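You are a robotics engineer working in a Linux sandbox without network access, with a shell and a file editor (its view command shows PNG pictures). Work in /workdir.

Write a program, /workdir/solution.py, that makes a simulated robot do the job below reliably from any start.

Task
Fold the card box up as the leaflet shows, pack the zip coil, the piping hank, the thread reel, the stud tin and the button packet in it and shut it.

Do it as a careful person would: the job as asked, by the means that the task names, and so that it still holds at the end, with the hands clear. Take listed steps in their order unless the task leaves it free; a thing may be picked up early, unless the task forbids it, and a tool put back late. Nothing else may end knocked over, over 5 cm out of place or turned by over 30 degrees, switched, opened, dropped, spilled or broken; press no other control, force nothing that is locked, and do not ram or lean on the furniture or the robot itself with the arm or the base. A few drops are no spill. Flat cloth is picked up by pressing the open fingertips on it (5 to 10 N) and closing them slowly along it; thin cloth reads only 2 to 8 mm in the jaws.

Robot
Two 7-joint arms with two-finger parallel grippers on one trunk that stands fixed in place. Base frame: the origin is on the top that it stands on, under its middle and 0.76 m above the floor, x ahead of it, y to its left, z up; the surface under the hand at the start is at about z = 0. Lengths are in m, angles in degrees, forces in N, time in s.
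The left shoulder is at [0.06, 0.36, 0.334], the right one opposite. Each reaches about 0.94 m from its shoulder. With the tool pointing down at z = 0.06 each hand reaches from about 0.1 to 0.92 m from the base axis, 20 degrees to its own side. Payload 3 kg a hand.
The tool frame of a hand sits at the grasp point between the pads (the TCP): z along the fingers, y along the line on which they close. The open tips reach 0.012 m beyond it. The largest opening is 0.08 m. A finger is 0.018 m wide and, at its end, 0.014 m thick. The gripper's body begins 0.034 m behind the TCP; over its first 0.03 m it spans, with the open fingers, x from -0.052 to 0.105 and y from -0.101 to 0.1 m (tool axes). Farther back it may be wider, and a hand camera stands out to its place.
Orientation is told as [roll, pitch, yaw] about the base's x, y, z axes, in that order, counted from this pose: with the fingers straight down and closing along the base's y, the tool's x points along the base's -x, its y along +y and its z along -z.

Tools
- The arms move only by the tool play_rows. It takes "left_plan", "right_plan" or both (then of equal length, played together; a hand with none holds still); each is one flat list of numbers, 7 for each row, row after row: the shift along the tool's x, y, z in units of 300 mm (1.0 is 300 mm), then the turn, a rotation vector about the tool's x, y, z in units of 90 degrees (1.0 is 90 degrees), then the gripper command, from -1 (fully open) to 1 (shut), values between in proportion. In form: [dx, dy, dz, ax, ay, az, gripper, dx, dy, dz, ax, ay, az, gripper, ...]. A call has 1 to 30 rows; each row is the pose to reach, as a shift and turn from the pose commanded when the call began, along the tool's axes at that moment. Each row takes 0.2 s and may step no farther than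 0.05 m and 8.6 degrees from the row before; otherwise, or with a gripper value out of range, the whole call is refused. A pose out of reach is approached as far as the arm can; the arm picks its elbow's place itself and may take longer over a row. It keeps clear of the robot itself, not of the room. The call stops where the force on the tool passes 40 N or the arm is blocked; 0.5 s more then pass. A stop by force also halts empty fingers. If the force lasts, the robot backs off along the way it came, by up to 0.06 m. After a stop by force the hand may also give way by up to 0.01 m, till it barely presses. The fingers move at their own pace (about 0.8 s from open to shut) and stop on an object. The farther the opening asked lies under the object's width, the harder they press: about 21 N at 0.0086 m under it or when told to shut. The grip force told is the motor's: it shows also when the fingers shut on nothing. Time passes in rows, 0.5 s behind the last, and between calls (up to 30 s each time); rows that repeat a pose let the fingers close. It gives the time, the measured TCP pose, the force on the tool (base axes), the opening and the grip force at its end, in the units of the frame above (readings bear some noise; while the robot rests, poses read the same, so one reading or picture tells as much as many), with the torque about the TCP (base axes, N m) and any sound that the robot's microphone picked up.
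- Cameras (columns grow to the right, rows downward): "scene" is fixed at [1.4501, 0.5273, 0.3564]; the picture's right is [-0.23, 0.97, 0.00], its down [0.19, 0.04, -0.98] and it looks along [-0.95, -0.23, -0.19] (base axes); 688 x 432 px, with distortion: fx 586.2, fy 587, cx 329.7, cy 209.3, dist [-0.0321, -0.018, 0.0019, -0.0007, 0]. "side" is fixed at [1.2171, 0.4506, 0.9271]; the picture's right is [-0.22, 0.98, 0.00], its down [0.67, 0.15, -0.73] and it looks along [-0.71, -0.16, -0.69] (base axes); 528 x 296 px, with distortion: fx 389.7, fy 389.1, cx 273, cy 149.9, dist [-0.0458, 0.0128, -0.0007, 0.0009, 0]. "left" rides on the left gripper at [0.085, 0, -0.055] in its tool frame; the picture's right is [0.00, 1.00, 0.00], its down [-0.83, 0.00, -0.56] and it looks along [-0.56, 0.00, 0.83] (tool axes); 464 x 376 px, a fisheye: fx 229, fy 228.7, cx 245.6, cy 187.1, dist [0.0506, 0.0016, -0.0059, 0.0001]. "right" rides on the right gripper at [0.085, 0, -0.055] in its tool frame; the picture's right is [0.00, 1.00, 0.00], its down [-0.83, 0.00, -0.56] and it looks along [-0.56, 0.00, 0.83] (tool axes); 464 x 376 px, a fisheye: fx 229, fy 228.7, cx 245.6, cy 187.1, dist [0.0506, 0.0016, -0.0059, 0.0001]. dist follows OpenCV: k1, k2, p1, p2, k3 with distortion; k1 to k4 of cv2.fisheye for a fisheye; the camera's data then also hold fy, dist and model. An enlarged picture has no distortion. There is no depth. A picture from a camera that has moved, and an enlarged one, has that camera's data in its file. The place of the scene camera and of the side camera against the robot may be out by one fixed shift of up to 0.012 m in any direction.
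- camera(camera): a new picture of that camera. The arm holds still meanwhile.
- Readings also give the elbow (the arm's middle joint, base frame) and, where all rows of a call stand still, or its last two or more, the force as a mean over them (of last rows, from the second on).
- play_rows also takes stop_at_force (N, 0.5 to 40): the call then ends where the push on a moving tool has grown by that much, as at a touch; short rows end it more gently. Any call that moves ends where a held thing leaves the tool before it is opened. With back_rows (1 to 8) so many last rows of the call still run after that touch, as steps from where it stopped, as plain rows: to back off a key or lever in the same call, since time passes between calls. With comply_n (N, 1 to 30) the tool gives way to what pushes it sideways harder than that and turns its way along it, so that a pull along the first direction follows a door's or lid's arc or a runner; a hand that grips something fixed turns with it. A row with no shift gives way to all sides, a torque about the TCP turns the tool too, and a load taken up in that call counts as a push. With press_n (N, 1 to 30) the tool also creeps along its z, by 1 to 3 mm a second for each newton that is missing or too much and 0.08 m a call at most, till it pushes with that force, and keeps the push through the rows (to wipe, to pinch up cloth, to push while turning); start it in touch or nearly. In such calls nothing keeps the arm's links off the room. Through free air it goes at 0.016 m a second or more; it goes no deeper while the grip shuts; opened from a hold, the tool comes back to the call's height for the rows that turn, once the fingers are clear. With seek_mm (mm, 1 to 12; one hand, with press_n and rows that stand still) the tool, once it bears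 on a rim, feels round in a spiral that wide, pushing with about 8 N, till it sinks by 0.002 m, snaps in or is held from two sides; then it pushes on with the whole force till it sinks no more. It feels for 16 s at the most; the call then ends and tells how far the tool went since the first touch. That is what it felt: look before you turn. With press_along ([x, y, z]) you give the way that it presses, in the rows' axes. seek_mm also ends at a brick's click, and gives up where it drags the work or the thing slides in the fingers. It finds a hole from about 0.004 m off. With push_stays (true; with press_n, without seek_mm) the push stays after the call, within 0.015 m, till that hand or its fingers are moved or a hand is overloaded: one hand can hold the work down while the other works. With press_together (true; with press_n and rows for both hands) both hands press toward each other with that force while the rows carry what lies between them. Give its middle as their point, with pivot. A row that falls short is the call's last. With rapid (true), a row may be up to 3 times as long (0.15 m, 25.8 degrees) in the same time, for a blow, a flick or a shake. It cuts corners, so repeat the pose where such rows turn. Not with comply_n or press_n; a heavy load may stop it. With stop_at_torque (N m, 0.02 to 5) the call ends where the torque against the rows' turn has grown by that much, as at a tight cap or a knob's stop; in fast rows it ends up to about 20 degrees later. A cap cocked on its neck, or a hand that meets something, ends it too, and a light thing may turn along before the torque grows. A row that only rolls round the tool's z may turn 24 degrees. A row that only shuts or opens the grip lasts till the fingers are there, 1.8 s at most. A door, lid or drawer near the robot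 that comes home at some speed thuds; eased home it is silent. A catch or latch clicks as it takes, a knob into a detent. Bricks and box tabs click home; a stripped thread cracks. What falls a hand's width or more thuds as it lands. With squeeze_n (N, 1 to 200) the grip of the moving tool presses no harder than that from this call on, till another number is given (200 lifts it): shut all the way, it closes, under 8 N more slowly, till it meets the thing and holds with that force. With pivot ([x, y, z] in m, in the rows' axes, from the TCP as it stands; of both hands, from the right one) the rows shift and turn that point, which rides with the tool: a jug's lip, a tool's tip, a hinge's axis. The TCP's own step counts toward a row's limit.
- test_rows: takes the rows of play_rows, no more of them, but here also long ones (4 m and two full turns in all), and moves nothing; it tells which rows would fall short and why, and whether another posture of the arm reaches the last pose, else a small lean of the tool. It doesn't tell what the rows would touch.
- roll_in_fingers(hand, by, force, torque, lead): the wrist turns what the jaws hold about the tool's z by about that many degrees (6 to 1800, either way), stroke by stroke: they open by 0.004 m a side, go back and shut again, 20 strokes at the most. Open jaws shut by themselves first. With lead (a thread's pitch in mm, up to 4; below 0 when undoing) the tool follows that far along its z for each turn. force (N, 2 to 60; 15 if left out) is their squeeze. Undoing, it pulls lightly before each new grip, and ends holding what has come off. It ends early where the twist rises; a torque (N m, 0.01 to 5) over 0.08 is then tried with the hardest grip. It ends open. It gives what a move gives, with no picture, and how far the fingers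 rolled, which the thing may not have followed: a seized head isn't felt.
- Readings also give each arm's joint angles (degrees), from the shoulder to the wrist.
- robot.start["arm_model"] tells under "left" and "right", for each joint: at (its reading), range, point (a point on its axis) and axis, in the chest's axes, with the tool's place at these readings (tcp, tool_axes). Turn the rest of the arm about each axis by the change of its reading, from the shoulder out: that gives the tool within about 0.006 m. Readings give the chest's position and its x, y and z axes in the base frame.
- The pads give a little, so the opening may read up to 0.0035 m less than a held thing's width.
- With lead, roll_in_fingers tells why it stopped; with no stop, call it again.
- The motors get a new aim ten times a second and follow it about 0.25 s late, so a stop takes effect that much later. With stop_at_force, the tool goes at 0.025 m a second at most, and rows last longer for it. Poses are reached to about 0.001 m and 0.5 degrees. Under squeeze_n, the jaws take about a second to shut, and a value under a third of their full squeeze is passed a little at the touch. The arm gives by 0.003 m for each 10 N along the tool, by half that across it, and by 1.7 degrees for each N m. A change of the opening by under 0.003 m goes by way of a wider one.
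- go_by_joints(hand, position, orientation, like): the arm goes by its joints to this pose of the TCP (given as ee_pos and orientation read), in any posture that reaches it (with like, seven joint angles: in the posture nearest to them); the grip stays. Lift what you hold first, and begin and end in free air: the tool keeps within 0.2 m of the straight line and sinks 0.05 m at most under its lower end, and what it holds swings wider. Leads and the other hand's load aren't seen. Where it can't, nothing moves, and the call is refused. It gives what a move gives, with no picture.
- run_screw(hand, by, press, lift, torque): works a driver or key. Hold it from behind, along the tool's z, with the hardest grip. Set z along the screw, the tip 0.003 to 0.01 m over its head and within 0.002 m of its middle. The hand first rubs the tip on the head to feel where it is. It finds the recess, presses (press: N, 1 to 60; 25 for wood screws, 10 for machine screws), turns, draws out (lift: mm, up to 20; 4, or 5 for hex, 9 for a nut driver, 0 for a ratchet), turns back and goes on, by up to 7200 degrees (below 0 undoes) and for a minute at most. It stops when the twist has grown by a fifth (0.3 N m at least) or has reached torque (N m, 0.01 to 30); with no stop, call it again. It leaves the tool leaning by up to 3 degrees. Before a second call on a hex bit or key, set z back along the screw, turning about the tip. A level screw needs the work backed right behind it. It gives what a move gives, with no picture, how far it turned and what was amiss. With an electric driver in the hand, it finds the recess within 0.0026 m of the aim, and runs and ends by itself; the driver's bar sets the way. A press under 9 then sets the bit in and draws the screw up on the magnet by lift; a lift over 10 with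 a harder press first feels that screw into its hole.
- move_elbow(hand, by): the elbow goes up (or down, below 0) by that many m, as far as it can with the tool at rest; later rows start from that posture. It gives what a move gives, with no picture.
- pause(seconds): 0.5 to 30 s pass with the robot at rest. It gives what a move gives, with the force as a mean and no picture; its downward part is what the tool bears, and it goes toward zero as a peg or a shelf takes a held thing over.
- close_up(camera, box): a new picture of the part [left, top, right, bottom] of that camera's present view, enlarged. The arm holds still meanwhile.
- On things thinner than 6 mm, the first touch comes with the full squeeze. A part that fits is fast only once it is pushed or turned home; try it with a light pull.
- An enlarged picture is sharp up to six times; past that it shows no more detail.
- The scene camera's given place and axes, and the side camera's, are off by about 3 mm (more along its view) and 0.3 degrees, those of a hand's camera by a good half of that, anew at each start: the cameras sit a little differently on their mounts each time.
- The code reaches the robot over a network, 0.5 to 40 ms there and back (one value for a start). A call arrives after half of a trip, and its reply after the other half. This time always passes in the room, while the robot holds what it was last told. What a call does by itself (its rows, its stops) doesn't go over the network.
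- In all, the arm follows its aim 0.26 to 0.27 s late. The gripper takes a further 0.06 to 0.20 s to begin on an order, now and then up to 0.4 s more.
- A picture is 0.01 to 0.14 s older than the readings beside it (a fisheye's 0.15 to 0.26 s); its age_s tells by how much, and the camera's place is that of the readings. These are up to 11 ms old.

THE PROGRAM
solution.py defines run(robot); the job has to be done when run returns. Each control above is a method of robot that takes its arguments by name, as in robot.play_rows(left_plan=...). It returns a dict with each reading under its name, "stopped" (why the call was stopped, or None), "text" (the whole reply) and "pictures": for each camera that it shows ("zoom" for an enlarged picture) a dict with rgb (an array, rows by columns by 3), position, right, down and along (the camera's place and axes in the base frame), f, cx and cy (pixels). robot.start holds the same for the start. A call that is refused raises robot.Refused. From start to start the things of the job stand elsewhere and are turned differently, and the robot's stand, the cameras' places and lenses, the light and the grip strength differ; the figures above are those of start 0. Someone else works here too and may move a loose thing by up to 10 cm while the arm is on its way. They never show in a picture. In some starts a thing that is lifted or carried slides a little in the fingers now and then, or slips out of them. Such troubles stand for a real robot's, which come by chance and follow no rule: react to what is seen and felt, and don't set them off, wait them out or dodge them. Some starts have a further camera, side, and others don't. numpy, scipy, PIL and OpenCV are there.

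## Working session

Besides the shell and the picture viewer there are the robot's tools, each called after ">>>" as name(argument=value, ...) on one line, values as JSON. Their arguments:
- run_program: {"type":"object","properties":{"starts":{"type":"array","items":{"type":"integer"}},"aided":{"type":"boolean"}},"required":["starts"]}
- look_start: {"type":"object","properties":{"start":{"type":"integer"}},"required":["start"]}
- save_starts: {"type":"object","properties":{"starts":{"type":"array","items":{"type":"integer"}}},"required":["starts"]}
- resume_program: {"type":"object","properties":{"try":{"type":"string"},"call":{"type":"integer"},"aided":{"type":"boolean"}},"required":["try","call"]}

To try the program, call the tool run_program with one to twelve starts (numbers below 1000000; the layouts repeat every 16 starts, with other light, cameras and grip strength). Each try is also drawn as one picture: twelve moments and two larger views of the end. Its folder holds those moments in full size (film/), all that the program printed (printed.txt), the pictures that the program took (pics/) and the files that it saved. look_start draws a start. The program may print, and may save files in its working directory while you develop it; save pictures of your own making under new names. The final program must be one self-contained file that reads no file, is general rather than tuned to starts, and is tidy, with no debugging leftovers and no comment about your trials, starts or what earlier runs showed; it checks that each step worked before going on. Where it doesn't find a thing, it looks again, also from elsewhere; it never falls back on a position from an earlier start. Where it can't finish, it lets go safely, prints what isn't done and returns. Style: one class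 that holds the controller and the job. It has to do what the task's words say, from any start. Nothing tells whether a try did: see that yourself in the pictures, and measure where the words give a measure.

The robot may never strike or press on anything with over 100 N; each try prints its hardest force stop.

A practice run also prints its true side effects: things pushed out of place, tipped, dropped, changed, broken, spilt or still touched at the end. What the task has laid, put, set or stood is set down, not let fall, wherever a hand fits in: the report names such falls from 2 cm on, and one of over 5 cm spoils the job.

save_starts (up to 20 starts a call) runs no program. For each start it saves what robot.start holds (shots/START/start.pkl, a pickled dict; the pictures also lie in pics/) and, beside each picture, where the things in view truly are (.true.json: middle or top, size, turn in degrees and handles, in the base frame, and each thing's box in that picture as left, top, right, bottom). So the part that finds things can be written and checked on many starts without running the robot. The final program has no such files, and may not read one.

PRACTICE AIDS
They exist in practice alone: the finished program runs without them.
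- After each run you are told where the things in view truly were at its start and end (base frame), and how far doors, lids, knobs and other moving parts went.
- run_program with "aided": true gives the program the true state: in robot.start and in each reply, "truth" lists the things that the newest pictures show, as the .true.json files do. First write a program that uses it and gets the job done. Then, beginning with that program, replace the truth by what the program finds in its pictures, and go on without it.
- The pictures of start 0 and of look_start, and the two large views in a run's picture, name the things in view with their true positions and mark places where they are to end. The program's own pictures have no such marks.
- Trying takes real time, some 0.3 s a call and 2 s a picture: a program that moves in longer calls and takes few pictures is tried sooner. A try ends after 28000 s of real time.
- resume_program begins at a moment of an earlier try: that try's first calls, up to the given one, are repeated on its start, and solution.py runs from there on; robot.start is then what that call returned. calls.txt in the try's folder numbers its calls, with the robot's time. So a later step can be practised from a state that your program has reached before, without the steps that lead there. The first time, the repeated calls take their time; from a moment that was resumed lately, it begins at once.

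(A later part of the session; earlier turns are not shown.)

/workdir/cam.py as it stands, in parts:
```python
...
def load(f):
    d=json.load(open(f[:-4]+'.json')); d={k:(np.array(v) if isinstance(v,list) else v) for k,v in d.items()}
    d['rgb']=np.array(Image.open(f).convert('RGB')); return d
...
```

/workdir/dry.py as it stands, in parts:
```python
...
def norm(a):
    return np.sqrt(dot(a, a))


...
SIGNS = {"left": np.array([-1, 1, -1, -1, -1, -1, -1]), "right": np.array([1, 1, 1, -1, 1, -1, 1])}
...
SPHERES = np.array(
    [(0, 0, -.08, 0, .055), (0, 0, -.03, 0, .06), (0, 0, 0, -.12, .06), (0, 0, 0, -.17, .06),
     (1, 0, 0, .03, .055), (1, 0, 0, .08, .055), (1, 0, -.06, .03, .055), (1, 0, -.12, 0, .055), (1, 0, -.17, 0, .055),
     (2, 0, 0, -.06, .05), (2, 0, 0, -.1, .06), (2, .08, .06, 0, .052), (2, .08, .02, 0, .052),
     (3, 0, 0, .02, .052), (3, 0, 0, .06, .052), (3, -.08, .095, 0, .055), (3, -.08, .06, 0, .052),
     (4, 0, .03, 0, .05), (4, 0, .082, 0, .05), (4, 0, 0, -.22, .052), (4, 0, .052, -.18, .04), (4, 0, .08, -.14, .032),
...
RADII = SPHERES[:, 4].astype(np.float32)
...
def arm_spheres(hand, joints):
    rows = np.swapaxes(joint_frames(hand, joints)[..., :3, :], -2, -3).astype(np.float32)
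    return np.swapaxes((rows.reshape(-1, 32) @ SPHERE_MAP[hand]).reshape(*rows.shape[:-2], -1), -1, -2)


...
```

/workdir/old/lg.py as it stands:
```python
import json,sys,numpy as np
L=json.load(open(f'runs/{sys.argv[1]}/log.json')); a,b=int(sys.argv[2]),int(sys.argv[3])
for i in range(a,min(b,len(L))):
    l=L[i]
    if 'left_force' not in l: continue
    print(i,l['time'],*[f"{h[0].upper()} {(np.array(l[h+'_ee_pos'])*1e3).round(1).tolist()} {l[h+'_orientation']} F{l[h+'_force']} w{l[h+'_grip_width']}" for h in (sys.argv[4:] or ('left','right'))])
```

```bash
cd /workdir; cat src/6_job.py; cat src/9_run.py; cat aid.py; cat e.py; cat e_main.py; cat fake.py; cat lg.py
```

```text
    # ----------------------------------------------------------------------------------------------------- folding

    def stop_at(self, point, rotation):
        return dict(zip(("point", "rotation"), self.on_table(point, rotation)))

    def hold_down(self, plan, newtons):
        """Sets the hand that holds the card, and so begins a fold."""
        hand, (spot, facing) = OTHER[plan["hand"]], plan["hold"]["poses"][1]
        point, rotation = self.on_table(spot, facing)
        self.busy += [hand, plan["hand"]]
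        if plan["hold"].get("pinch"):
            self.move(hand, dict(point=above(point), rotation=rotation, opening=0.03), point + Z * 0.003, step=0.02, squeeze_n=200)
            self.take(hand)
        else:
            inside = self.on_table(spot * [1, 0.76, 1])[0]
            self.move(hand, dict(point=above(point), rotation=rotation, opening=0), inside + Z * 0.04, inside + Z * 0.01,
                      dict(point=point + Z * 0.005, step=0.01), dict(point=point + Z * 0.002, step=0.004),
                      dict(point=point - Z * newtons / 8000, step=0.0012), squeeze_n=200)
        if not self.push(hand, -Z, newtons, 0.0008):
            raise InterruptedError("nothing under the hand that holds")

    def poke(self, hand, point, rotation, out, newtons):
        """Sets the fingers against a flap's edge with a force; gives how far the aim then lies from `point`."""
        start = point + out * 0.005
        self.move(hand, dict(point=np.r_[start[:2], self.aim[hand][0][2]], rotation=rotation, opening=0), start + Z * 0.008,
                  dict(point=point + out * 0.004, step=0.003), squeeze_n=200)
        self.move(hand, self.aim[hand][0] + Z * (point - self.pose(hand)[0])[2] - out * 0.005, step=0.0008)
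        self.push(hand, -out, newtons, 0.0005)
        return self.aim[hand][0] - point

    def flap_stops(self, plan, name, angles):
        return [self.stop_at(*flap_pose(self.angles, name, plan["work"]["style"], angle)) for angle in angles]

    def crack_flap(self, plan, name):
        """Lifts a flat flap by friction on its edge, far enough for it to keep a gap that a finger can get under."""
        hand, out = plan["hand"], place_frame(self.place)[0] @ crease(name, self.angles)[2]
        newtons, top, bow = {"front wall": (14, 28, 0.007), "back wall": (8, 28, 0.006)}.get(name, (12.5, 31, 0.002))
        stops = self.flap_stops(plan, name, np.linspace(self.angles[name], top, 13))
        offset = self.poke(hand, stops[0]["point"], stops[0]["rotation"], out, newtons)
        self.move(hand, *[stop["point"] + offset - out * bow * k * k for stop, k in zip(stops, np.linspace(0, 1, 13))][1:])
        print('   crack', (self.force(hand) @ out).round(1))
        self.move(hand, self.aim[hand][0] + out * 0.032, step=0.008)
        self.measure([name], [hand])

    def straighten(self, name):
        """Takes a wall and the panels beyond it for one straight flap with the same outer edge."""
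        if name in CHAINS:
            shares = {"wall top": 0.52, "inner wall": 0.46} if name == "front wall" else {"lid": 0.76}
            self.angles.update(flap_state(self.angles, name, self.angles[name] + sum(k * self.angles[n] for n, k in shares.items())))

    def fold_flap(self, name, ahead):
        """Breaks a flat flap's crease with a small lift, then gets behind its edge and folds it over."""
        goal = OVERFOLD[name]
        plan = self.stage(lambda: flap_job(self.angles, name), ahead)
        hand, out = plan["hand"], place_frame(self.place)[0] @ crease(name, self.angles)[2]
        self.hold_down(plan, 16 if name == "back wall" else 27)
        for _ in range(4):
            self.straighten(name)
            if edge_height(name, self.angles[name]) > 0.002:
                break
            self.crack_flap(plan, name)
        else:
            return
        start = self.angles[name]
        angles = np.r_[np.arange(start, 64, 3.5), np.arange(max(64, start), goal, 6), goal]
        stops = self.flap_stops(plan, name, angles)
        offset = self.poke(hand, stops[0]["point"], stops[0]["rotation"], out, (4.5 if name in CHAINS else 6) * (start < 25))
        for stop, a in zip(stops, angles):
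            stop["point"] += offset * np.interp(a, [64, 90], [1, 0]) - out * np.interp(a - start, [0, 20, 35, 60], [0, 0.0015, 0.0015, 0])
        self.move(hand, *[stop for stop, a in zip(stops[1:], angles[1:]) if a < 134], step=0.012)
        self.angles.update(SPRUNG[name])
        if goal > 134:
            self.move(hand, *[stop for stop, a in zip(stops, angles) if a >= 134], step=0.0013)
        self.peak(plan)
        height = self.pose(hand)[0][2]
        back = [stop for stop, a in zip(stops, angles) if a > 55 and (a < 134 or stop["point"][2] > height)][::-2]
        self.move(hand, *back, back[-1]["point"] + out * (0.3 * reach_of(name) if name in CHAINS else 0.008), step=0.01)

    def fold_ear(self, name, ahead):
        """Pinches an ear, turns it well past its place and back."""
        plan = self.stage(lambda: ear_job(self.angles, name), ahead)
        hand, style, goal = plan["hand"], plan["work"]["style"], OVERFOLD[name]
        self.hold_down(plan, 12)
        angles = np.r_[np.linspace((self.angles[name], 85), (goal, 85), 22), np.linspace((goal, 85), (84, 87), 10), [(82, 92)]]
        stops = [self.stop_at(*ear_pose(self.angles, name, style, *pair)) for pair in angles]
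        self.move(hand, dict(stops[0], point=above(stops[0]["point"]), opening=0.06), stops[0], step=0.025, squeeze_n=200)
        if self.take(hand) > 0.001:
            self.move(hand, *stops[1:23])
            self.angles.update(SPRUNG[name])
            self.move(hand, *stops[23:])

    def roll_front(self, ahead):
        """Rolls the inner wall over the ears, squeezes the double wall and presses its tabs into their slots."""
        plan = self.stage(lambda: roll_job(self.angles), ahead)
        hand, along, rotation = plan["hand"], plan["work"]["along"], self.on_table(*plan["work"]["poses"][0])[1]
        self.hold_down(plan, 22)
        path = [self.on_table(point)[0] for point in roll_path(along)]
        self.move(hand, dict(point=above(path[0]), rotation=rotation, opening=0.05), path[0], step=0.025, squeeze_n=200)
        self.move(hand, *path[1:6], step=0.012)
        self.move(hand, *path[6:], step=0.0045)
        self.gripping.add(hand)
        for width, z in ((36, 13), (28, 14), (20, 15), (14, 16), (0, 16), (0, 17), (0, 18), (0, 19), (0, 20)):
            stop = dict(point=self.on_table(jaw_point(83.5, z, 0, along))[0], opening=width / 1000)
            self.move(hand, *[stop] * (3 if width else 8))
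            if self.readings[f"{hand}_grip_width"] < 0.0095:
                break
        print('   w', self.readings[f"{hand}_grip_width"], z)
        self.angles.update(SPRUNG["inner wall"])
        for squeeze in (12, 7):
            self.take(hand, 4, squeeze)
            self.push(hand, -Z, 30, 0.001)

    # ---------------------------------------------------------------------------------------- packing and shutting

    def pack(self, name):
        width, length, _, spot = GOODS[name]
        centre, yaw = self.goods[name]
        source, (target, _) = np.r_[centre, 0.004 + GRIP_HEIGHT], self.on_table(np.r_[spot, CARD + GRIP_HEIGHT])
        options, blocks = [], dict(enumerate(self.card_blocks(self.place, [self.angles])))
        for start, flip in itertools.product((yaw, yaw + 180) if length else range(0, 360, 20), (0, 180)):
            spin = (self.place[2] + flip - start + 180) % 360 - 180
            fingers = source + finger_points(0.08) @ (turn(Z, start) @ DOWN).T
            room = min([norm(fingers[:, :2] - c).min() - np.hypot(GOODS[n][0], GOODS[n][1] or 0) / 2
                        for n, (c, _) in self.goods.items() if n != name] + [0.01])
            carry = [(above(source + (target - source) * k), turn(Z, start + spin * k) @ DOWN) for k in np.linspace(0, 1, 5)]
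            if room > -0.004 and all(hand_room(*pose, 0.08, blocks) > 0.005 for pose in carry):
                options.append(option([(source, carry[0][1])] + carry + [(target, carry[-1][1])], room - 0.00005 * abs(spin)))
        tray, self.tray = self.tray, (*self.tray[:3], self.tray[3] * [1, 1, 0])
        plan, self.tray = self.plan_alone(options, 0.08), tray
        if plan is None or not self.take_postures(plan["postures"]):
            return
        hand = plan["hand"]
        stops = [self.stop_at(*pose) for pose in plan["work"]["poses"]]
        self.busy.append(hand)
        self.move(hand, dict(stops[0], opening=0.08), dict(stops[1], step=0.02), squeeze_n=200)
        print('   grip', self.take(hand, squeeze=14), self.force(hand))
        self.move(hand, *stops[2:-1], step=0.025)
        print('   carried', self.readings[f"{hand}_grip_width"], self.force(hand))
        self.move(hand, target + Z * 0.01, dict(stops[-1], step=0.004), step=0.02)
        print('   set', self.readings[f"{hand}_grip_width"], self.force(hand))
        del self.goods[name]

    def shut_lid(self):
        plan = self.stage(lambda: shut_job(self.angles))
        hand, rotation = plan["hand"], self.on_table(*plan["work"]["poses"][0])[1]
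        path = [self.on_table(point)[0] for point in shut_path(self.angles)]
        self.busy.append(hand)
        self.move(hand, dict(point=path[0], rotation=rotation, opening=0.08), path[1], step=0.02, squeeze_n=200)
        for point in path[2:-4]:
            self.move(hand, point, step=0.01)
            self.peak(plan)
        for point in [path[-4], (path[-4] + path[-3]) / 2] + path[-3:]:
            self.move(hand, point, step=0.004)
            self.peak(plan)
        self.push(hand, -Z, 10, 0.001)
        self.peak(plan)

    # ----------------------------------------------------------------------------------------------------- the job

    def insist(self, task, work, panels, done, tries=4):
        """Works at a step, lets go and looks, until the step is seen to be done."""
        for _ in range(tries):
            if done():
                return
            print(task)
            with contextlib.suppress(InterruptedError):
                work()
            self.let_go()
            self.measure(panels)
        if not done():
            raise RuntimeError(f"it didn't manage to {task}")

    def fold(self, name, following=None):
        """Folds a panel; the place for it is chosen with an eye to the fold that follows."""
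        ahead = [lambda: fold_job({**self.angles, **SPRUNG[name]}, following)] if following else []
        work = self.roll_front if name == "inner wall" else functools.partial(self.fold_ear if "ear" in name else self.fold_flap, name)
        self.insist(f"fold the {name}", lambda: work(ahead), list(SPRUNG[name]), lambda: self.angles[name] > LEAST[name])

def run(robot):
    BoxPacker(robot).run()
import json, time
NAMES = {n: 'card box ' + n.replace('wing', 'lid wing').replace('tuck', 'lid flap') for n in PANELS}
EDGES = [(.301,-.117,.448),(.406,-.085,.49),(.289,-.112,.45),(.35,-.107,.44),(.391,-.145,.44),(.313,-.113,.437),(.313,-.133,.5),(.324,-.156,.442),(.374,-.169,.44),(.377,-.113,.44),(.398,-.11,.435),(.277,.01,.525),(.407,-.137,.43),(.381,-.038,.485),(.328,-.099,.447),(.344,-.152,.45)]
class Aided(BoxPacker):
    def __init__(s, robot):
        s.T = {}; s.log = []; s.t0 = time.process_time(); super().__init__(robot); s.note(robot.start); s.table_edge = .43; s.set_tray((.68, .25), 0); s.set_leaf((.35, -.1), -170)
    def note(s, r):
        s.log.append({k: v for k, v in r.items() if k.startswith(('left_', 'right_')) or k == 'time'})
        tr = r.get('truth')
        for t in (tr['things'] if isinstance(tr, dict) else tr or []): s.T[t['name']] = t
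        for l in r.get('text', '').split('\n'):
            if 'out of reach' in l or 'heard' in l or 'sound' in l or 'click' in l: print('!!', l[:170])
        if r.get('stopped'): print('STOP', r['stopped'][:75])
    def call(s, control, **k):
        try: r = super().call(control, **k)
        except s.robot.Refused as e: print('REF', end=' '); s.log.append(dict(refused=k, now={h: s.readings[h+'_joint angles'] for h in HANDS}, text=str(e))); raise
        s.note(r); s.log[-1]['call'] = control; s.log[-1]['like'] = k.get('like'); return r
    def set_tray(s, c, yaw): s.tray = (turn(Z, yaw), np.array([*c[:2], 0.]), np.array([-.08, -.135, -.05]), np.array([.08, .135, .033]))
    def set_leaf(s, c, yaw):
        a = np.radians(yaw); e = np.array([np.cos(a), np.sin(a), 0]); n = np.array([np.sin(a), -np.cos(a), 0]); up = Z*np.cos(.52)-n*np.sin(.52); o = np.array([*c[:2], 0])+n*.0965
        s.leaflet = (np.stack([e, up, np.cross(e, up)], 1), o, np.array([-.21, 0, -.004]), np.array([.21, .305, .004]))
        s.leaflet_foot = (np.stack([e, -n, Z], 1), o, np.array([-.21, 0, -1]), np.array([.21, .19, 1]))
    def truth(s):
        b = s.T['card box']; yaw = b['yaw']-90; ref = 0 if s.place is None else s.place[2]
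        A = {n: s.T[m]['now'] for n in PANELS for m in (NAMES[n],) if m in s.T and 'now' in s.T[m]}
        return np.array([*b['centre'][:2], (yaw-ref+180) % 360-180+ref]), A
    def update(s):
        if 'leaflet' in s.T: s.set_leaf(s.T['leaflet']['centre'], s.T['leaflet']['yaw']); s.table_edge = min(EDGES, key=lambda e: np.hypot(*(np.array(e[:2])-s.T['leaflet']['centre'][:2])))[2]
        if 'notions tray' in s.T: s.set_tray(s.T['notions tray']['centre'], s.T['notions tray']['yaw'])
        elif 'piping hank' in s.T: t = s.T['piping hank']; s.set_tray(t['centre']+turn(Z, t['yaw'])@[.036, 0, 0], t['yaw'])
        s.place, A = s.truth(); s.angles.update(A)
    def find_goods(s): s.goods = {n: (np.array(s.T[n]['centre'][:2]), s.T[n]['yaw']+(90 if (s.T[n]['size'][0]-GOODS[n][0])**2 < (s.T[n]['size'][1]-GOODS[n][0])**2 else 0)) for n in GOODS}
    def look(s, *cams):
        for c in cams or ('scene',): s.call('camera', camera=c)
    def state(s, A=None): return ' '.join('%s:%.0f' % (''.join(w[0] for w in n.split()).upper() if ' ' in n else n, a) for n, a in (A or s.angles).items() if abs(a) > 1)
    def locate_box(s): s.look(); s.update(); print('   at', s.place.round(3))
    def confirm_place(s): return True
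    def measure(s, names, hands=('scene',)): s.look(*hands); s.update(); print('   t=%.0f cpu=%.0f' % (s.readings['time'], time.process_time()-s.t0), s.state(), s.place.round(3))
    def peak(s, plan):
        s.look(plan['hand'], 'scene'); F = place_frame(s.place)[0].T; h = plan['hand']
        print('   peak F', (F@s.force(h)).round(1), 'H', (F@s.force(OTHER[h])).round(1), 'w', s.readings[h+'_grip_width'], s.state(s.truth()[1]))
    def stage(s, *a):
        p = super().stage(*a); ori = lambda R: Rotation.from_matrix(R@DOWN).as_euler('xyz', degrees=True).round()
        print('  %s works, clear %.3f' % (p['hand'], p['clear']), ori(p['work']['poses'][1][1]), *(('hold', p['hold']['poses'][1][0].round(3), ori(p['hold']['poses'][1][1])) if p['hold'] else ())); return p
    def slide_box(s, way): print('  slide', way[0].round(3), '->', way[-1].round(3), 'room %.3f' % s.room_for_box(way, card_rim(s.angles)).min(), 'cpu=%.0f' % (time.process_time()-s.t0)); super().slide_box(way)
def run(robot):
    b = Aided(robot)
    try: b.locate_box(); print(b.state()); job(b)
    finally: json.dump(b.log, open('log.json', 'w'), default=list)
def job(b):
    b.set_leaf((.391,-.145),172); b.set_tray((.571,.274),-175); b.table_edge=.44
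    b.angles.update({'left side':91,'right side':91,'left front ear':90,'right front ear':90,'left back ear':76,'right back ear':74, 'front wall':90,'wall top':88,'inner wall':92,'tuck':90,'left wing':90,'right wing':93})
    b.goods = {'zip coil':((.6,.366),0),'piping hank':((.607,.276),-85),'thread reel':((.527,.32),0),'stud tin':((.538,.211),0),'button packet':((.615,.182),-85)}
    b.goods = {n: (np.array(c), y) for n, (c, y) in b.goods.items()}
    b.fold('back wall')
    b.stage(lambda: pack_job(b.angles), [lambda: shut_job(b.angles)])
    for n in GOODS: b.insist(f'pack the {n}', lambda: b.pack(n), [], lambda: n not in b.goods)
    b.insist('shut', b.shut_lid, ['lid', 'back wall'], lambda: b.angles['lid'] > 84, 1)
def job(b):
    b.find_goods(); names = list(OVERFOLD)
    for n, m in zip(names, names[1:] + [None]): b.fold(n, m)
    b.stage(lambda: pack_job(b.angles), [lambda: shut_job(b.angles)])
    for n in GOODS: b.insist(f'pack the {n}', lambda: b.pack(n), [], lambda: n not in b.goods)
    b.insist('shut', b.shut_lid, ['lid', 'back wall'], lambda: b.angles['lid'] > 84, 1)
"""python3 fake.py N : dry-runs solution.py (kinematics only)"""
import pickle,json,glob,sys,time,numpy as np
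import dry as S
from dry import Rotation as Rot
def o2R(o): return Rot.from_euler('xyz',o,degrees=True).as_matrix()@S.DOWN
class Fake:
    class Refused(Exception): pass
    def __init__(s,i):
        s.start=pickle.load(open(f'shots/{i}/start.pkl','rb')); T={}
        for f in glob.glob(f'shots/{i}/pics/*.true.json'):
            for t in json.load(open(f))['things']: T[t['name']]=t
        s.start['truth']=list(T.values()); s.st={k:v for k,v in s.start.items() if k!='truth'}; s.st['stopped']=None; s.st['text']=''; s.n=0
    def go_by_joints(s,hand,position,orientation,like=None):
        s.st['time']+=1.2+np.abs(np.array(like)-s.st[hand+'_joint angles']).max()/45
        s.st.update({hand+'_ee_pos':position,hand+'_orientation':orientation,hand+'_joint angles':like}); return dict(s.st)
    def play_rows(s,**k):
        for h in S.HANDS:
            if h+'_plan' not in k: continue
            rows=np.array(k[h+'_plan']).reshape(-1,7); assert 0<len(rows)<=30 and np.isfinite(rows).all() and np.abs(rows[:,6]).max()<=1
            d=np.diff(np.vstack([np.zeros(7),rows]),axis=0); assert np.linalg.norm(d[:,:3],axis=1).max()*.3<=.05 and np.linalg.norm(d[:,3:6],axis=1).max()*90<=8.6,'step too long'
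            p=np.array(s.st[h+'_ee_pos']); R=o2R(s.st[h+'_orientation']); q=np.radians(S.SIGNS[h]*s.st[h+'_joint angles']+S.OFFSETS)[None]
            for r in rows[(len(rows)-1)%3::3]:
                P=p+R@r[:3]*.3; Q=R@Rot.from_rotvec(r[3:6]*np.pi/2).as_matrix(); q,e=S.follow(h,q,P[None],Q[None])
            if e>.002 or (q<S.LIMITS[h][0]).any() or (q>S.LIMITS[h][1]).any(): print('FAKE out of reach',h,e,np.degrees(q).round())
            w=(1-rows[-1,6])*.04; w=.074 if abs(w-.066)<1e-6 else max(w,.003)
            s.st.update({h+'_ee_pos':P.tolist(),h+'_orientation':Rot.from_matrix(Q@S.DOWN).as_euler('xyz',degrees=True).tolist(),h+'_joint angles':S.SIGNS[h]*(np.degrees(q[0])-S.OFFSETS),h+'_grip_width':w})
        s.st['time']+=len(rows)*.2+.5; return dict(s.st)
    def camera(s,**k): return dict(s.st)
    close_up=pause=camera
A=S.Aided; up=A.update
def update(s):
    if s.place is None: up(s)
A.update=update; A.peak=lambda s,p:None; A.push=lambda s,*a:True
def measure(s,names,hands=None):
    if hands: s.angles[names[0]]=8; return
    if 'side' in ' '.join(names) and len(names)==1:
        for e in S.EARS:
            if e.split()[0]==names[0].split()[0]: s.angles[e]=-35
    if 'lid' in names[:1]: s.angles['lid']=90
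    print('   t=%.0f cpu=%.0f'%(s.readings['time'],time.process_time()-s.t0),s.place.round(3))
A.measure=measure
if __name__=='__main__':
    S.FULL=len(sys.argv)>2; S.run(Fake(int(sys.argv[1])))
import json,sys,numpy as np
d,a,b=sys.argv[1],float(sys.argv[2]),float(sys.argv[3]); yaw=np.radians(float(sys.argv[4])) if len(sys.argv)>4 else 0
c=np.array([float(x) for x in sys.argv[5:7]]+[0]) if len(sys.argv)>6 else np.zeros(3)
F=np.array([[np.cos(yaw),np.sin(yaw),0],[-np.sin(yaw),np.cos(yaw),0],[0,0,1]])
for i,r in enumerate(json.load(open(f'runs/{d}/log.json'))):
    if 'left_ee_pos' in r and a<=r.get('time',-1)<=b: print(i,'%.1f'%r['time'],*[x for h in('left','right') for x in (h[0],(1000*F@(r[h+'_ee_pos']-c)).round(1),(F@r[h+'_force']).round(1),round(r[h+'_grip_width']*1000,1))])
```

```bash
cd /workdir; cat runs/056_start4/printed.txt | cut -c1-200; ls runs/056_start4 runs/056_start4/pics runs/056_start4/film; python3 lg.py 056_start4 0 9999 60 0.33 0.40 | sed -n 1,60p
```

```text
   at [  0.254   0.414 114.   ]
tuck:90 LW:90 LBE:76 RS:91 RW:93 RBE:74
fold the back wall
  slide [  0.254   0.414 114.   ] -> [ 0.33  0.4  60.  ] room 0.021 cpu=14
   at [ 0.329  0.4   60.   ]
  right works, clear 0.014 [0. 0. 0.] hold [ 0.045 -0.102  0.043] [  0. -30. 180.]
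   crack 4.1
   t=709 cpu=19 FW:90 WT:89 IW:91 lid:4 tuck:90 LS:90 LW:90 LFE:90 LBE:76 RS:91 RW:93 RFE:90 RBE:74 [ 0.332  0.403 60.   ]
!! right hand out of reach, approached as far as the arm can: row 2 (row 2: the arm would meet the other arm; short by 0.006 m and 1.0 degrees)
!! right hand out of reach, approached as far as the arm can: row 1 (row 1: the arm would meet the other arm; short by 0.003 m and 0.0 degrees)
!! right hand out of reach, approached as far as the arm can: row 1 (row 1: the arm would meet the other arm; short by 0.003 m and 0.0 degrees)
!! right hand out of reach, approached as far as the arm can: row 2 (row 2: the arm would meet the other arm; short by 0.03 m and 0.0 degrees)
!! right hand out of reach, approached as far as the arm can: row 2 (row 2: the arm would meet the other arm; short by 0.029 m and 0.0 degrees)
!! right hand out of reach, approached as far as the arm can: row 1 (row 1: the arm would meet the other arm; short by 0.004 m and 0.0 degrees)
!! right hand out of reach, approached as far as the arm can: row 2 (row 2: the arm would meet the other arm; short by 0.028 m and 0.0 degrees)
   t=725 cpu=19 FW:90 WT:88 IW:91 lid:8 tuck:90 LS:90 LW:90 LFE:90 LBE:76 RS:91 RW:93 RFE:90 RBE:74 [ 0.331  0.403 60.   ]
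fold the back wall
  right works, clear 0.012 [0. 0. 0.] hold [ 0.045 -0.102  0.043] [  0. -30. 180.]
STOP stopped in row 5 (right hand): the force on the tool passed its limit at 40
   t=742 cpu=21 FW:90 WT:88 IW:91 lid:6 tuck:78 LS:90 LW:90 LFE:90 LBE:76 RS:91 RW:93 RFE:90 RBE:74 [ 0.326  0.395 60.   ]
fold the back wall
  right works, clear 0.017 [15.  0.  0.] hold [ 0.045 -0.102  0.043] [  0. -30. 180.]
STOP stopped in row 6 (right hand): the force on the tool passed its limit at 40
   t=759 cpu=24 FW:90 WT:88 IW:91 lid:5 tuck:86 LS:90 LW:90 LFE:90 LBE:76 RS:91 RW:93 RFE:90 RBE:74 [ 0.326  0.395 60.   ]
fold the back wall
  right works, clear 0.017 [0. 0. 0.] hold [ 0.045 -0.102  0.043] [  0. -30. 180.]
!! right hand out of reach, approached as far as the arm can: row 2 (row 2: the arm would meet the other arm; short by 0.007 m and 1.0 degrees)
!! right hand out of reach, approached as far as the arm can: row 1 (row 1: the arm would meet the other arm; short by 0.003 m and 0.0 degrees)
!! right hand out of reach, approached as far as the arm can: row 2 (row 2: the arm would meet the other arm; short by 0.029 m and 0.0 degrees)
!! right hand out of reach, approached as far as the arm can: row 1 (row 1: the arm would meet the other arm; short by 0.003 m and 0.0 degrees)
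!! right hand out of reach, approached as far as the arm can: row 1 (row 1: the arm would meet the other arm; short by 0.003 m and 0.0 degrees)
!! right hand out of reach, approached as far as the arm can: row 1 (row 1: the arm would meet the other arm; short by 0.003 m and 0.0 degrees)
!! right hand out of reach, approached as far as the arm can: row 1 (row 1: the arm would meet the other arm; short by 0.003 m and 0.0 degrees)
   t=786 cpu=27 FW:90 WT:88 IW:91 lid:9 tuck:90 LS:90 LW:90 LFE:90 LBE:76 RS:91 RW:93 RFE:90 RBE:74 [ 0.327  0.396 60.   ]
Traceback (most recent call last):
  File "solution.py", line 1254, in run
    try: b.locate_box(); print(b.state()); job(b)
                                           ~~~^^^
  File "solution.py", line 1261, in job
    b.fold('back wall')
    ~~~~~~^^^^^^^^^^^^^
  File "solution.py", line 1205, in fold
    self.insist(f"fold the {name}", lambda: work(ahead), list(SPRUNG[name]), lambda: self.angles[name] > LEAST[name])
    ~~~~~~~~~~~^^^^^^^^^^^^^^^^^^^^^^^^^^^^^^^^^^^^^^^^^^^^^^^^^^^^^^^^^^^^^^^^^^^^^^^^^^^^^^^^^^^^^^^^^^^^^^^^^^^^^^
  File "solution.py", line 1199, in insist
    raise RuntimeError(f"it didn't manage to {task}")
RuntimeError: it didn't manage to fold the back wall
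runs/056_start4:
calls.txt
film
film.png
log.json
pics
printed.txt
solution.py

runs/056_start4/film:
00_410s.png
01_457s.png
02_484s.png
03_538s.png
04_600s.png
05_633s.png
06_646s.png
07_681s.png
08_719s.png
09_742s.png
10_759s.png
11_786s.png

runs/056_start4/pics:
369_scene.json
369_scene.png
370_scene.json
370_scene.png
383_scene.json
383_scene.png
398_right.json
398_right.png
410_scene.json
410_scene.png
421_scene.json
421_scene.png
432_scene.json
432_scene.png
449_scene.json
449_scene.png
0 645.9 l [-131.6 -178.2  116.1] [-0.4  0.2 -0.3] 0.0 r [-282.   -50.2  114.6] [0.3 0.6 0.1] 0.2
2 662.3 l [  81.7 -104.1  114.8] [-1.2  0.8 -0.8] 0.0 r [-281.8  -50.3  114.7] [ 0.5  0.2 -0.1] 0.2
3 664.5 l [209.5  37.3 394.8] [-0.6 -0.2 -1.2] 0.0 r [-281.8  -50.1  114.6] [ 1.3 -0.6  0.4] 0.2
4 666.7 l [209.5  36.7 394.5] [-0.5  0.1  0.2] 0.0 r [-436.1 -352.6  530.7] [0.2 0.7 0.1] 0.2
5 668.8 l [ 32.1 -18.6 114.6] [ 0.5 -0.5 -0.5] 0.0 r [-435.7 -352.7  530.8] [-0.1 -0.9  0.9] 0.2
6 671.0 l [ 32.4 -18.7 115. ] [-0.5 -0.6 -0.2] 0.0 r [-281.7  -50.9  114.1] [-0.5  1.1  1.1] 0.2
7 672.1 l [ 32.5 -18.7 115. ] [ 1.1 -0.9  0.2] 40.0 r [-281.7  -51.2  114.4] [ 0.  -0.2  0.6] 0.2
8 673.4 l [ 31.1 -18.1  44.1] [ 0.1 -0.9 -0.9] 40.0 r [-281.6  -51.2  114.4] [-0.   0.4  0. ] 0.2
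9 676.6 l [ 31.2 -18.   44. ] [-0.1 -0.1 -0.4] 2.9 r [-281.6  -51.2  114.4] [-0.2 -0.3  0. ] 0.2
10 679.5 l [ -40.3 -100.4   43.8] [ 0.8 -0.8 -0.6] 2.9 r [-281.6  -51.2  114.4] [-0.4 -0.1 -0.6] 0.2
11 681.0 l [ -40.1 -100.3   43.8] [ 0.4 -0.  -0.2] 30.0 r [-281.6  -51.2  114.4] [-0.   0.2 -0.2] 0.2
12 682.1 l [ -40.8 -100.1  115.3] [-0.2  0.3 -0.2] 30.0 r [-281.6  -51.   114.3] [ 0.4  0.6 -0.5] 0.2
14 688.3 l [  44.6 -100.6  114.6] [-0.6 -0.5 -0.2] 30.0 r [-281.6  -51.   114.4] [-0.5  0.5 -0.3] 0.2
15 689.8 l [  44.4 -100.8  114.6] [-0.1  1.4 -0.3] 30.0 r [-319.7    0.9  115.5] [ 0.6 -0.4  1.2] 0.2
16 691.3 l [  44.4 -101.9   46.6] [ 0.4 -0.2 -0.3] 30.0 r [-319.6    0.8  115.3] [ 0.1 -0.4  0.6] 0.2
17 693.2 l [  44.4 -101.9   46.5] [-0.1  0.4 -0.3] 2.8 r [-319.6    0.8  115.3] [0.2 0.7 0.9] 0.2
18 694.8 l [  45.7 -100.7   46.5] [-0.4  1.3 10.6] 2.8 r [-319.6    0.8  115.3] [-0.7 -0.3 -0.3] 0.2
19 695.9 l [  45.7 -100.8   46.5] [-2.2  1.8 15.8] 2.8 r [-319.7    0.9  115.4] [-0.7 -1.2  0.1] 0.2
20 697.8 l [  45.8 -100.9   46.5] [-1.6  2.  14.8] 2.8 r [-317.8    0.4   13.1] [-0.2 -0.4  0.1] 0.2
21 699.8 l [  45.9 -101.    46.5] [-2.8  0.7 16.3] 2.8 r [-312.5    1.3   13.7] [-2.2  0.8 -1.1] 0.2
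22 701.1 l [  46.3 -101.1   46.3] [-0.6  0.4 15.1] 2.8 r [-311.5    1.6   14.1] [-3.4  0.6  0.8] 0.2
23 702.4 l [  46.7 -101.2   46.3] [-0.4 -0.3 13.8] 2.8 r [-310.7    1.7   14.1] [-4.8  1.3  1.2] 0.2
24 703.5 l [  46.9 -101.2   46.3] [ 1.   0.2 13.8] 2.4 r [-310.3    2.1   14.1] [-5.3  0.4  1.4] 0.2
25 704.7 l [  46.9 -101.4   46.3] [ 1.1 -0.3 13.6] 2.4 r [-310.2    2.2   14. ] [-7.1  1.1  2.4] 0.2
26 707.6 l [  47.4 -101.6   46.2] [ 2.4 -1.9 14.9] 2.4 r [-276.6    0.9  117.6] [-4.1 -1.2  1. ] 0.2
27 708.9 l [  47.4 -101.5   46.2] [ 1.2 -0.3 12.4] 2.4 r [-306.4    0.7  117.4] [ 0.6 -0.4 -0.9] 0.2
29 710.9 l [  47.3 -101.5   46.2] [ 1.9 -0.3 12.8] 2.4 r [-313.2    0.    13.6] [-0.3 -0.9 -0.5] 0.2
30 712.8 l [  47.3 -101.5   46.2] [ 1.7 -0.9 14.6] 2.4 r [-3.092e+02  2.000e-01  1.370e+01] [-3.   0.1  0.5] 0.2
31 719.4 l [  47.  -101.5   46.1] [ 1.7 -0.1 14.3] 2.4 r [-215.4   -0.3  175.3] [ 0.1 -1.1  0.4] 0.2
32 720.3 l [  47.  -101.5   46.1] [ 2.7 -1.  14.2] 2.4 r [-209.2   -1.   179.3] [ 0.2 -0.3 -0.2] 0.2
33 721.0 l [  47.  -101.5   46.1] [ 1.9 -1.  14.4] 2.4 r [-209.2   -1.1  179.3] [-0.2 -0.2  0.4] 0.2
34 721.8 l [  47.  -101.5   46.1] [ 1.5 -0.8 13.6] 2.4 r [-209.2   -1.1  179.3] [ 0.1 -0.4  0.8] 0.2
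35 722.7 l [  47.  -101.5   46.1] [ 0.5  0.3 13.6] 2.4 r [-209.2   -1.1  179.3] [-0.1  0.8 -0.2] 0.2
36 723.6 l [  47.  -101.5   46.1] [ 1.6 -1.  14.4] 2.4 r [-209.2   -1.1  179.3] [-0.1 -0.8  0. ] 0.2
37 724.3 l [  47.  -101.4   46.1] [ 1.6 -0.4 15.1] 2.4 r [-209.2   -1.1  179.3] [ 0.  -1.5 -0.4] 0.2
38 725.2 l [  47.  -101.4   46.1] [ 1.7 -0.5 13. ] 2.4 r [-209.2   -1.1  179.3] [-0.3 -0.2 -0.7] 0.2
40 728.9 l [  47.8 -100.4  114.8] [-1.1  0.4 -1.6] 2.6 r [-209.1   -1.   179.2] [0.1 0.4 1.1] 0.2
41 730.4 l [  47.9 -100.8  114.8] [-0.7 -0.  -1.4] 2.6 r [-315.8    1.2  114.6] [ 0.6 -0.2 -0.3] 0.2
42 732.4 l [ 47.7 -99.7  45.3] [0.3 0.6 0.4] 29.9 r [-315.7    1.   114.6] [-0.1 -0.2  0.5] 0.2
43 734.3 l [ 47.7 -99.7  45.3] [-0.5  0.4 -0.7] 2.6 r [-315.7    1.   114.6] [-0.4 -0.6  0.1] 0.2
44 735.8 l [  47.9 -100.4   45.3] [-1.2  0.7  7.6] 2.6 r [-315.7    1.   114.6] [0.1 1.  0.1] 0.2
45 737.1 l [  47.9 -100.6   45.2] [-4.2  3.9 17. ] 2.6 r [-315.7    1.   114.6] [-0.6 -0.4 -0.7] 0.2
46 738.5 l [  48.3 -100.7   45.3] [0.8 0.9 0.6] 2.6 r [-315.8    0.9   57.9] [-0.5 -0.4  0.4] 1.0
47 739.7 l [  48.1 -100.7   45.2] [0.3 0.5 0.6] 2.6 r [-314.8    1.5  113.6] [0.9 0.4 0. ] 0.0
48 741.2 l [  48.1 -100.7   45.1] [ 0.8  0.6 -0.5] 29.7 r [-314.6    1.6  113.5] [-0.1 -0.5  0.1] 0.0
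49 742.5 l [  47.9 -101.   114.8] [-0.7  0.4 -0.4] 29.7 r [-314.8    1.7  113.5] [0.1 0.9 0. ] 0.0
51 745.6 l [  38.6 -100.9  115.1] [-0.1 -1.1  0.3] 29.7 r [-314.6    1.6  113.5] [-0.6 -0.4 -1.1] 0.0
52 747.0 l [  38.9 -100.9  115. ] [-0.5 -0.1 -0.1] 29.7 r [-325.5   12.3  115. ] [ 0.3 -0.1  0.1] 0.0
53 748.5 l [  38.9 -101.2   45.3] [ 0.5 -0.4 -0.5] 29.7 r [-325.5   12.3  114.9] [-0.3 -0.2 -0.5] 0.0
54 750.4 l [  38.9 -100.8   44.7] [ 0.2 -0.7  0.2] 2.8 r [-325.6   12.4  114.9] [ 0.7  0.  -0.4] 0.0
55 752.0 l [  38.3 -100.5   44.5] [-1.5  0.2  6.7] 2.8 r [-325.6   12.4  114.9] [-0.7 -1.1  0.4] 0.0
56 753.3 l [  38.4 -100.9   44.5] [-4.8  2.4 20.7] 2.8 r [-325.6   12.4  115. ] [-0.2  0.1 -0.1] 0.0
57 754.9 l [  38.9 -100.9   44.7] [ 0.6 -0.   0.9] 2.8 r [-324.6   10.8   34.4] [-0.1 -0.5  1.8] 0.0
58 756.0 l [  38.4 -100.9   44.6] [ 1.   0.6 -0.9] 2.8 r [-325.6    9.6  115.2] [0.7 0.4 0.2] 0.0
59 757.5 l [  38.4 -100.9   44.6] [-0.6 -0.5 -0.9] 29.8 r [-325.     9.5  115.3] [-0.1  0.2  0.6] 0.0
60 758.6 l [  36.5 -100.   114.6] [ 0.4  0.7 -0.7] 29.8 r [-325.     9.6  115.3] [ 0.5 -0.2  0.4] 0.0
62 763.1 l [  36.8 -100.3  114.5] [ 0.4 -0.3  0.5] 29.8 r [-325.5    0.8  115.6] [-0.1 -0.8  0.2] 0.0
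63 764.7 l [  38.8 -101.    45.8] [-0.3  0.1  0.4] 29.8 r [-325.6    0.8  115.5] [ 0.1 -1.  -0.3] 0.0
64 766.4 l [  38.7 -101.    45.8] [-0.2 -0.1  0. ] 2.6 r [-325.6    0.8  115.5] [0.1 0.5 0.4] 0.0
65 767.9 l [  38.7 -101.1   45.6] [-2.5  1.8  9.2] 2.6 r [-325.6    0.8  115.6] [-0.6  0.1  0.2] 0.0
```

View /workdir/runs/056_start4/film/08_719s.png

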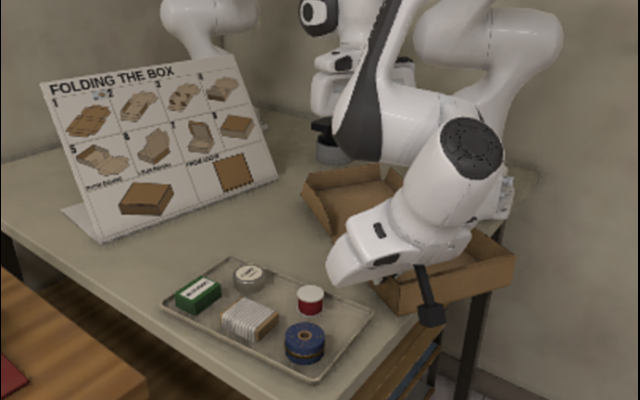

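```bash
cd /workdir; export OMP_NUM_THREADS=1 OPENBLAS_NUM_THREADS=1; cat dryall.sh; cat > t2.py <<'E'
import json,numpy as np
import dry as S
L=json.load(open('runs/056_start4/log.json'))
for i in (26,31,32,38,77):
    r=L[i]
    if 'left_joint angles' not in r: continue
    q={h:np.radians(S.SIGNS[h]*r[h+'_joint angles']+S.OFFSETS) for h in S.HANDS}
    a,b=[S.arm_spheres(h,q[h]) for h in S.HANDS]
    d=np.linalg.norm(a[:,None]-b[None],axis=2)-S.RADII[:,None]-S.RADII
    o=np.dstack(np.unravel_index(np.argsort(d.ravel())[:4],d.shape))[0]
    print(i,[np.degrees(q[h]).round() for h in S.HANDS])
    for x,y in o: print('   ',d[x,y].round(3),S.SPHERES[x],S.SPHERES[y],a[x].round(3),b[y].round(3))
E
python3 t2.py
```

```text
#!/bin/sh
export OMP_NUM_THREADS=1 OPENBLAS_NUM_THREADS=1
cat src/[1-8]*.py aid.py e_main.py > dry.py; rm -f w/f/*
echo ${@:-0 1 2 3 4 5 6 7 8 9 10 11 12 13 14 15} | tr ' ' '\n' | xargs -P ${P:-2} -I{} sh -c 'timeout 900 python3 -u fake.py {} > w/f/{}.txt 2>&1'
26 [array([  25.,   19.,  -13., -144.,  -27.,  139.,  156.]), array([  62.,   19.,   13., -130.,   -8.,  148.,   22.])]
    0.059 [1.    0.    0.    0.08  0.055] [5.    0.088 0.    0.    0.045] [0.094 0.288 0.334] [0.191 0.162 0.325]
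    0.061 [1.    0.    0.    0.08  0.055] [5.    0.088 0.035 0.    0.045] [0.094 0.288 0.334] [0.191 0.162 0.36 ]
    0.064 [1.    0.    0.    0.08  0.055] [ 5.     0.088 -0.03   0.     0.045] [0.094 0.288 0.334] [0.191 0.162 0.295]
    0.082 [1.    0.    0.    0.08  0.055] [ 7.     0.     0.078 -0.08   0.028] [0.094 0.288 0.334] [0.124 0.201 0.197]
31 [array([  25.,   19.,  -13., -144.,  -27.,  139.,  156.]), array([  60.,   18.,   14., -121.,  -10.,  144.,   21.])]
    0.023 [1.    0.    0.    0.08  0.055] [ 7.     0.     0.078 -0.08   0.028] [0.094 0.288 0.334] [0.152 0.246 0.255]
    0.043 [1.    0.    0.    0.08  0.055] [ 7.     0.     0.078 -0.055  0.028] [0.094 0.288 0.334] [0.153 0.248 0.23 ]
    0.051 [1.    0.    0.    0.08  0.055] [ 5.     0.088 -0.03   0.     0.045] [0.094 0.288 0.334] [0.215 0.199 0.352]
    0.052 [1.    0.    0.    0.08  0.055] [ 7.     0.     0.04  -0.08   0.028] [0.094 0.288 0.334] [0.184 0.227 0.255]
32 [array([  25.,   19.,  -13., -144.,  -27.,  139.,  156.]), array([  60.,   19.,   14., -120.,  -10.,  144.,   21.])]
    0.02 [1.    0.    0.    0.08  0.055] [ 7.     0.     0.078 -0.08   0.028] [0.094 0.288 0.334] [0.155 0.25  0.259]
    0.04 [1.    0.    0.    0.08  0.055] [ 7.     0.     0.078 -0.055  0.028] [0.094 0.288 0.334] [0.156 0.253 0.234]
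    0.049 [1.    0.    0.    0.08  0.055] [ 7.     0.     0.04  -0.08   0.028] [0.094 0.288 0.334] [0.187 0.231 0.259]
    0.051 [1.    0.    0.    0.08  0.055] [ 5.     0.088 -0.03   0.     0.045] [0.094 0.288 0.334] [0.217 0.203 0.356]
38 [array([  25.,   19.,  -13., -144.,  -27.,  139.,  156.]), array([  60.,   19.,   14., -120.,  -10.,  144.,   21.])]
    0.02 [1.    0.    0.    0.08  0.055] [ 7.     0.     0.078 -0.08   0.028] [0.094 0.288 0.334] [0.155 0.25  0.259]
    0.04 [1.    0.    0.    0.08  0.055] [ 7.     0.     0.078 -0.055  0.028] [0.094 0.288 0.334] [0.156 0.253 0.234]
    0.049 [1.    0.    0.    0.08  0.055] [ 7.     0.     0.04  -0.08   0.028] [0.094 0.288 0.334] [0.187 0.231 0.259]
    0.051 [1.    0.    0.    0.08  0.055] [ 5.     0.088 -0.03   0.     0.045] [0.094 0.288 0.334] [0.217 0.203 0.356]
77 [array([  25.,   19.,  -14., -144.,  -27.,  139.,  156.]), array([  62.,   18.,   13., -122.,  -10.,  144.,   21.])]
    0.019 [1.    0.    0.    0.08  0.055] [ 7.     0.     0.078 -0.08   0.028] [0.094 0.287 0.334] [0.15  0.246 0.26 ]
    0.038 [1.    0.    0.    0.08  0.055] [ 7.     0.     0.078 -0.055  0.028] [0.094 0.287 0.334] [0.151 0.248 0.235]
    0.048 [1.    0.    0.    0.08  0.055] [ 7.     0.     0.04  -0.08   0.028] [0.094 0.287 0.334] [0.183 0.227 0.26 ]
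    0.05 [1.    0.    0.    0.08  0.055] [ 5.     0.088 -0.03   0.     0.045] [0.094 0.287 0.334] [0.212 0.197 0.357]
```

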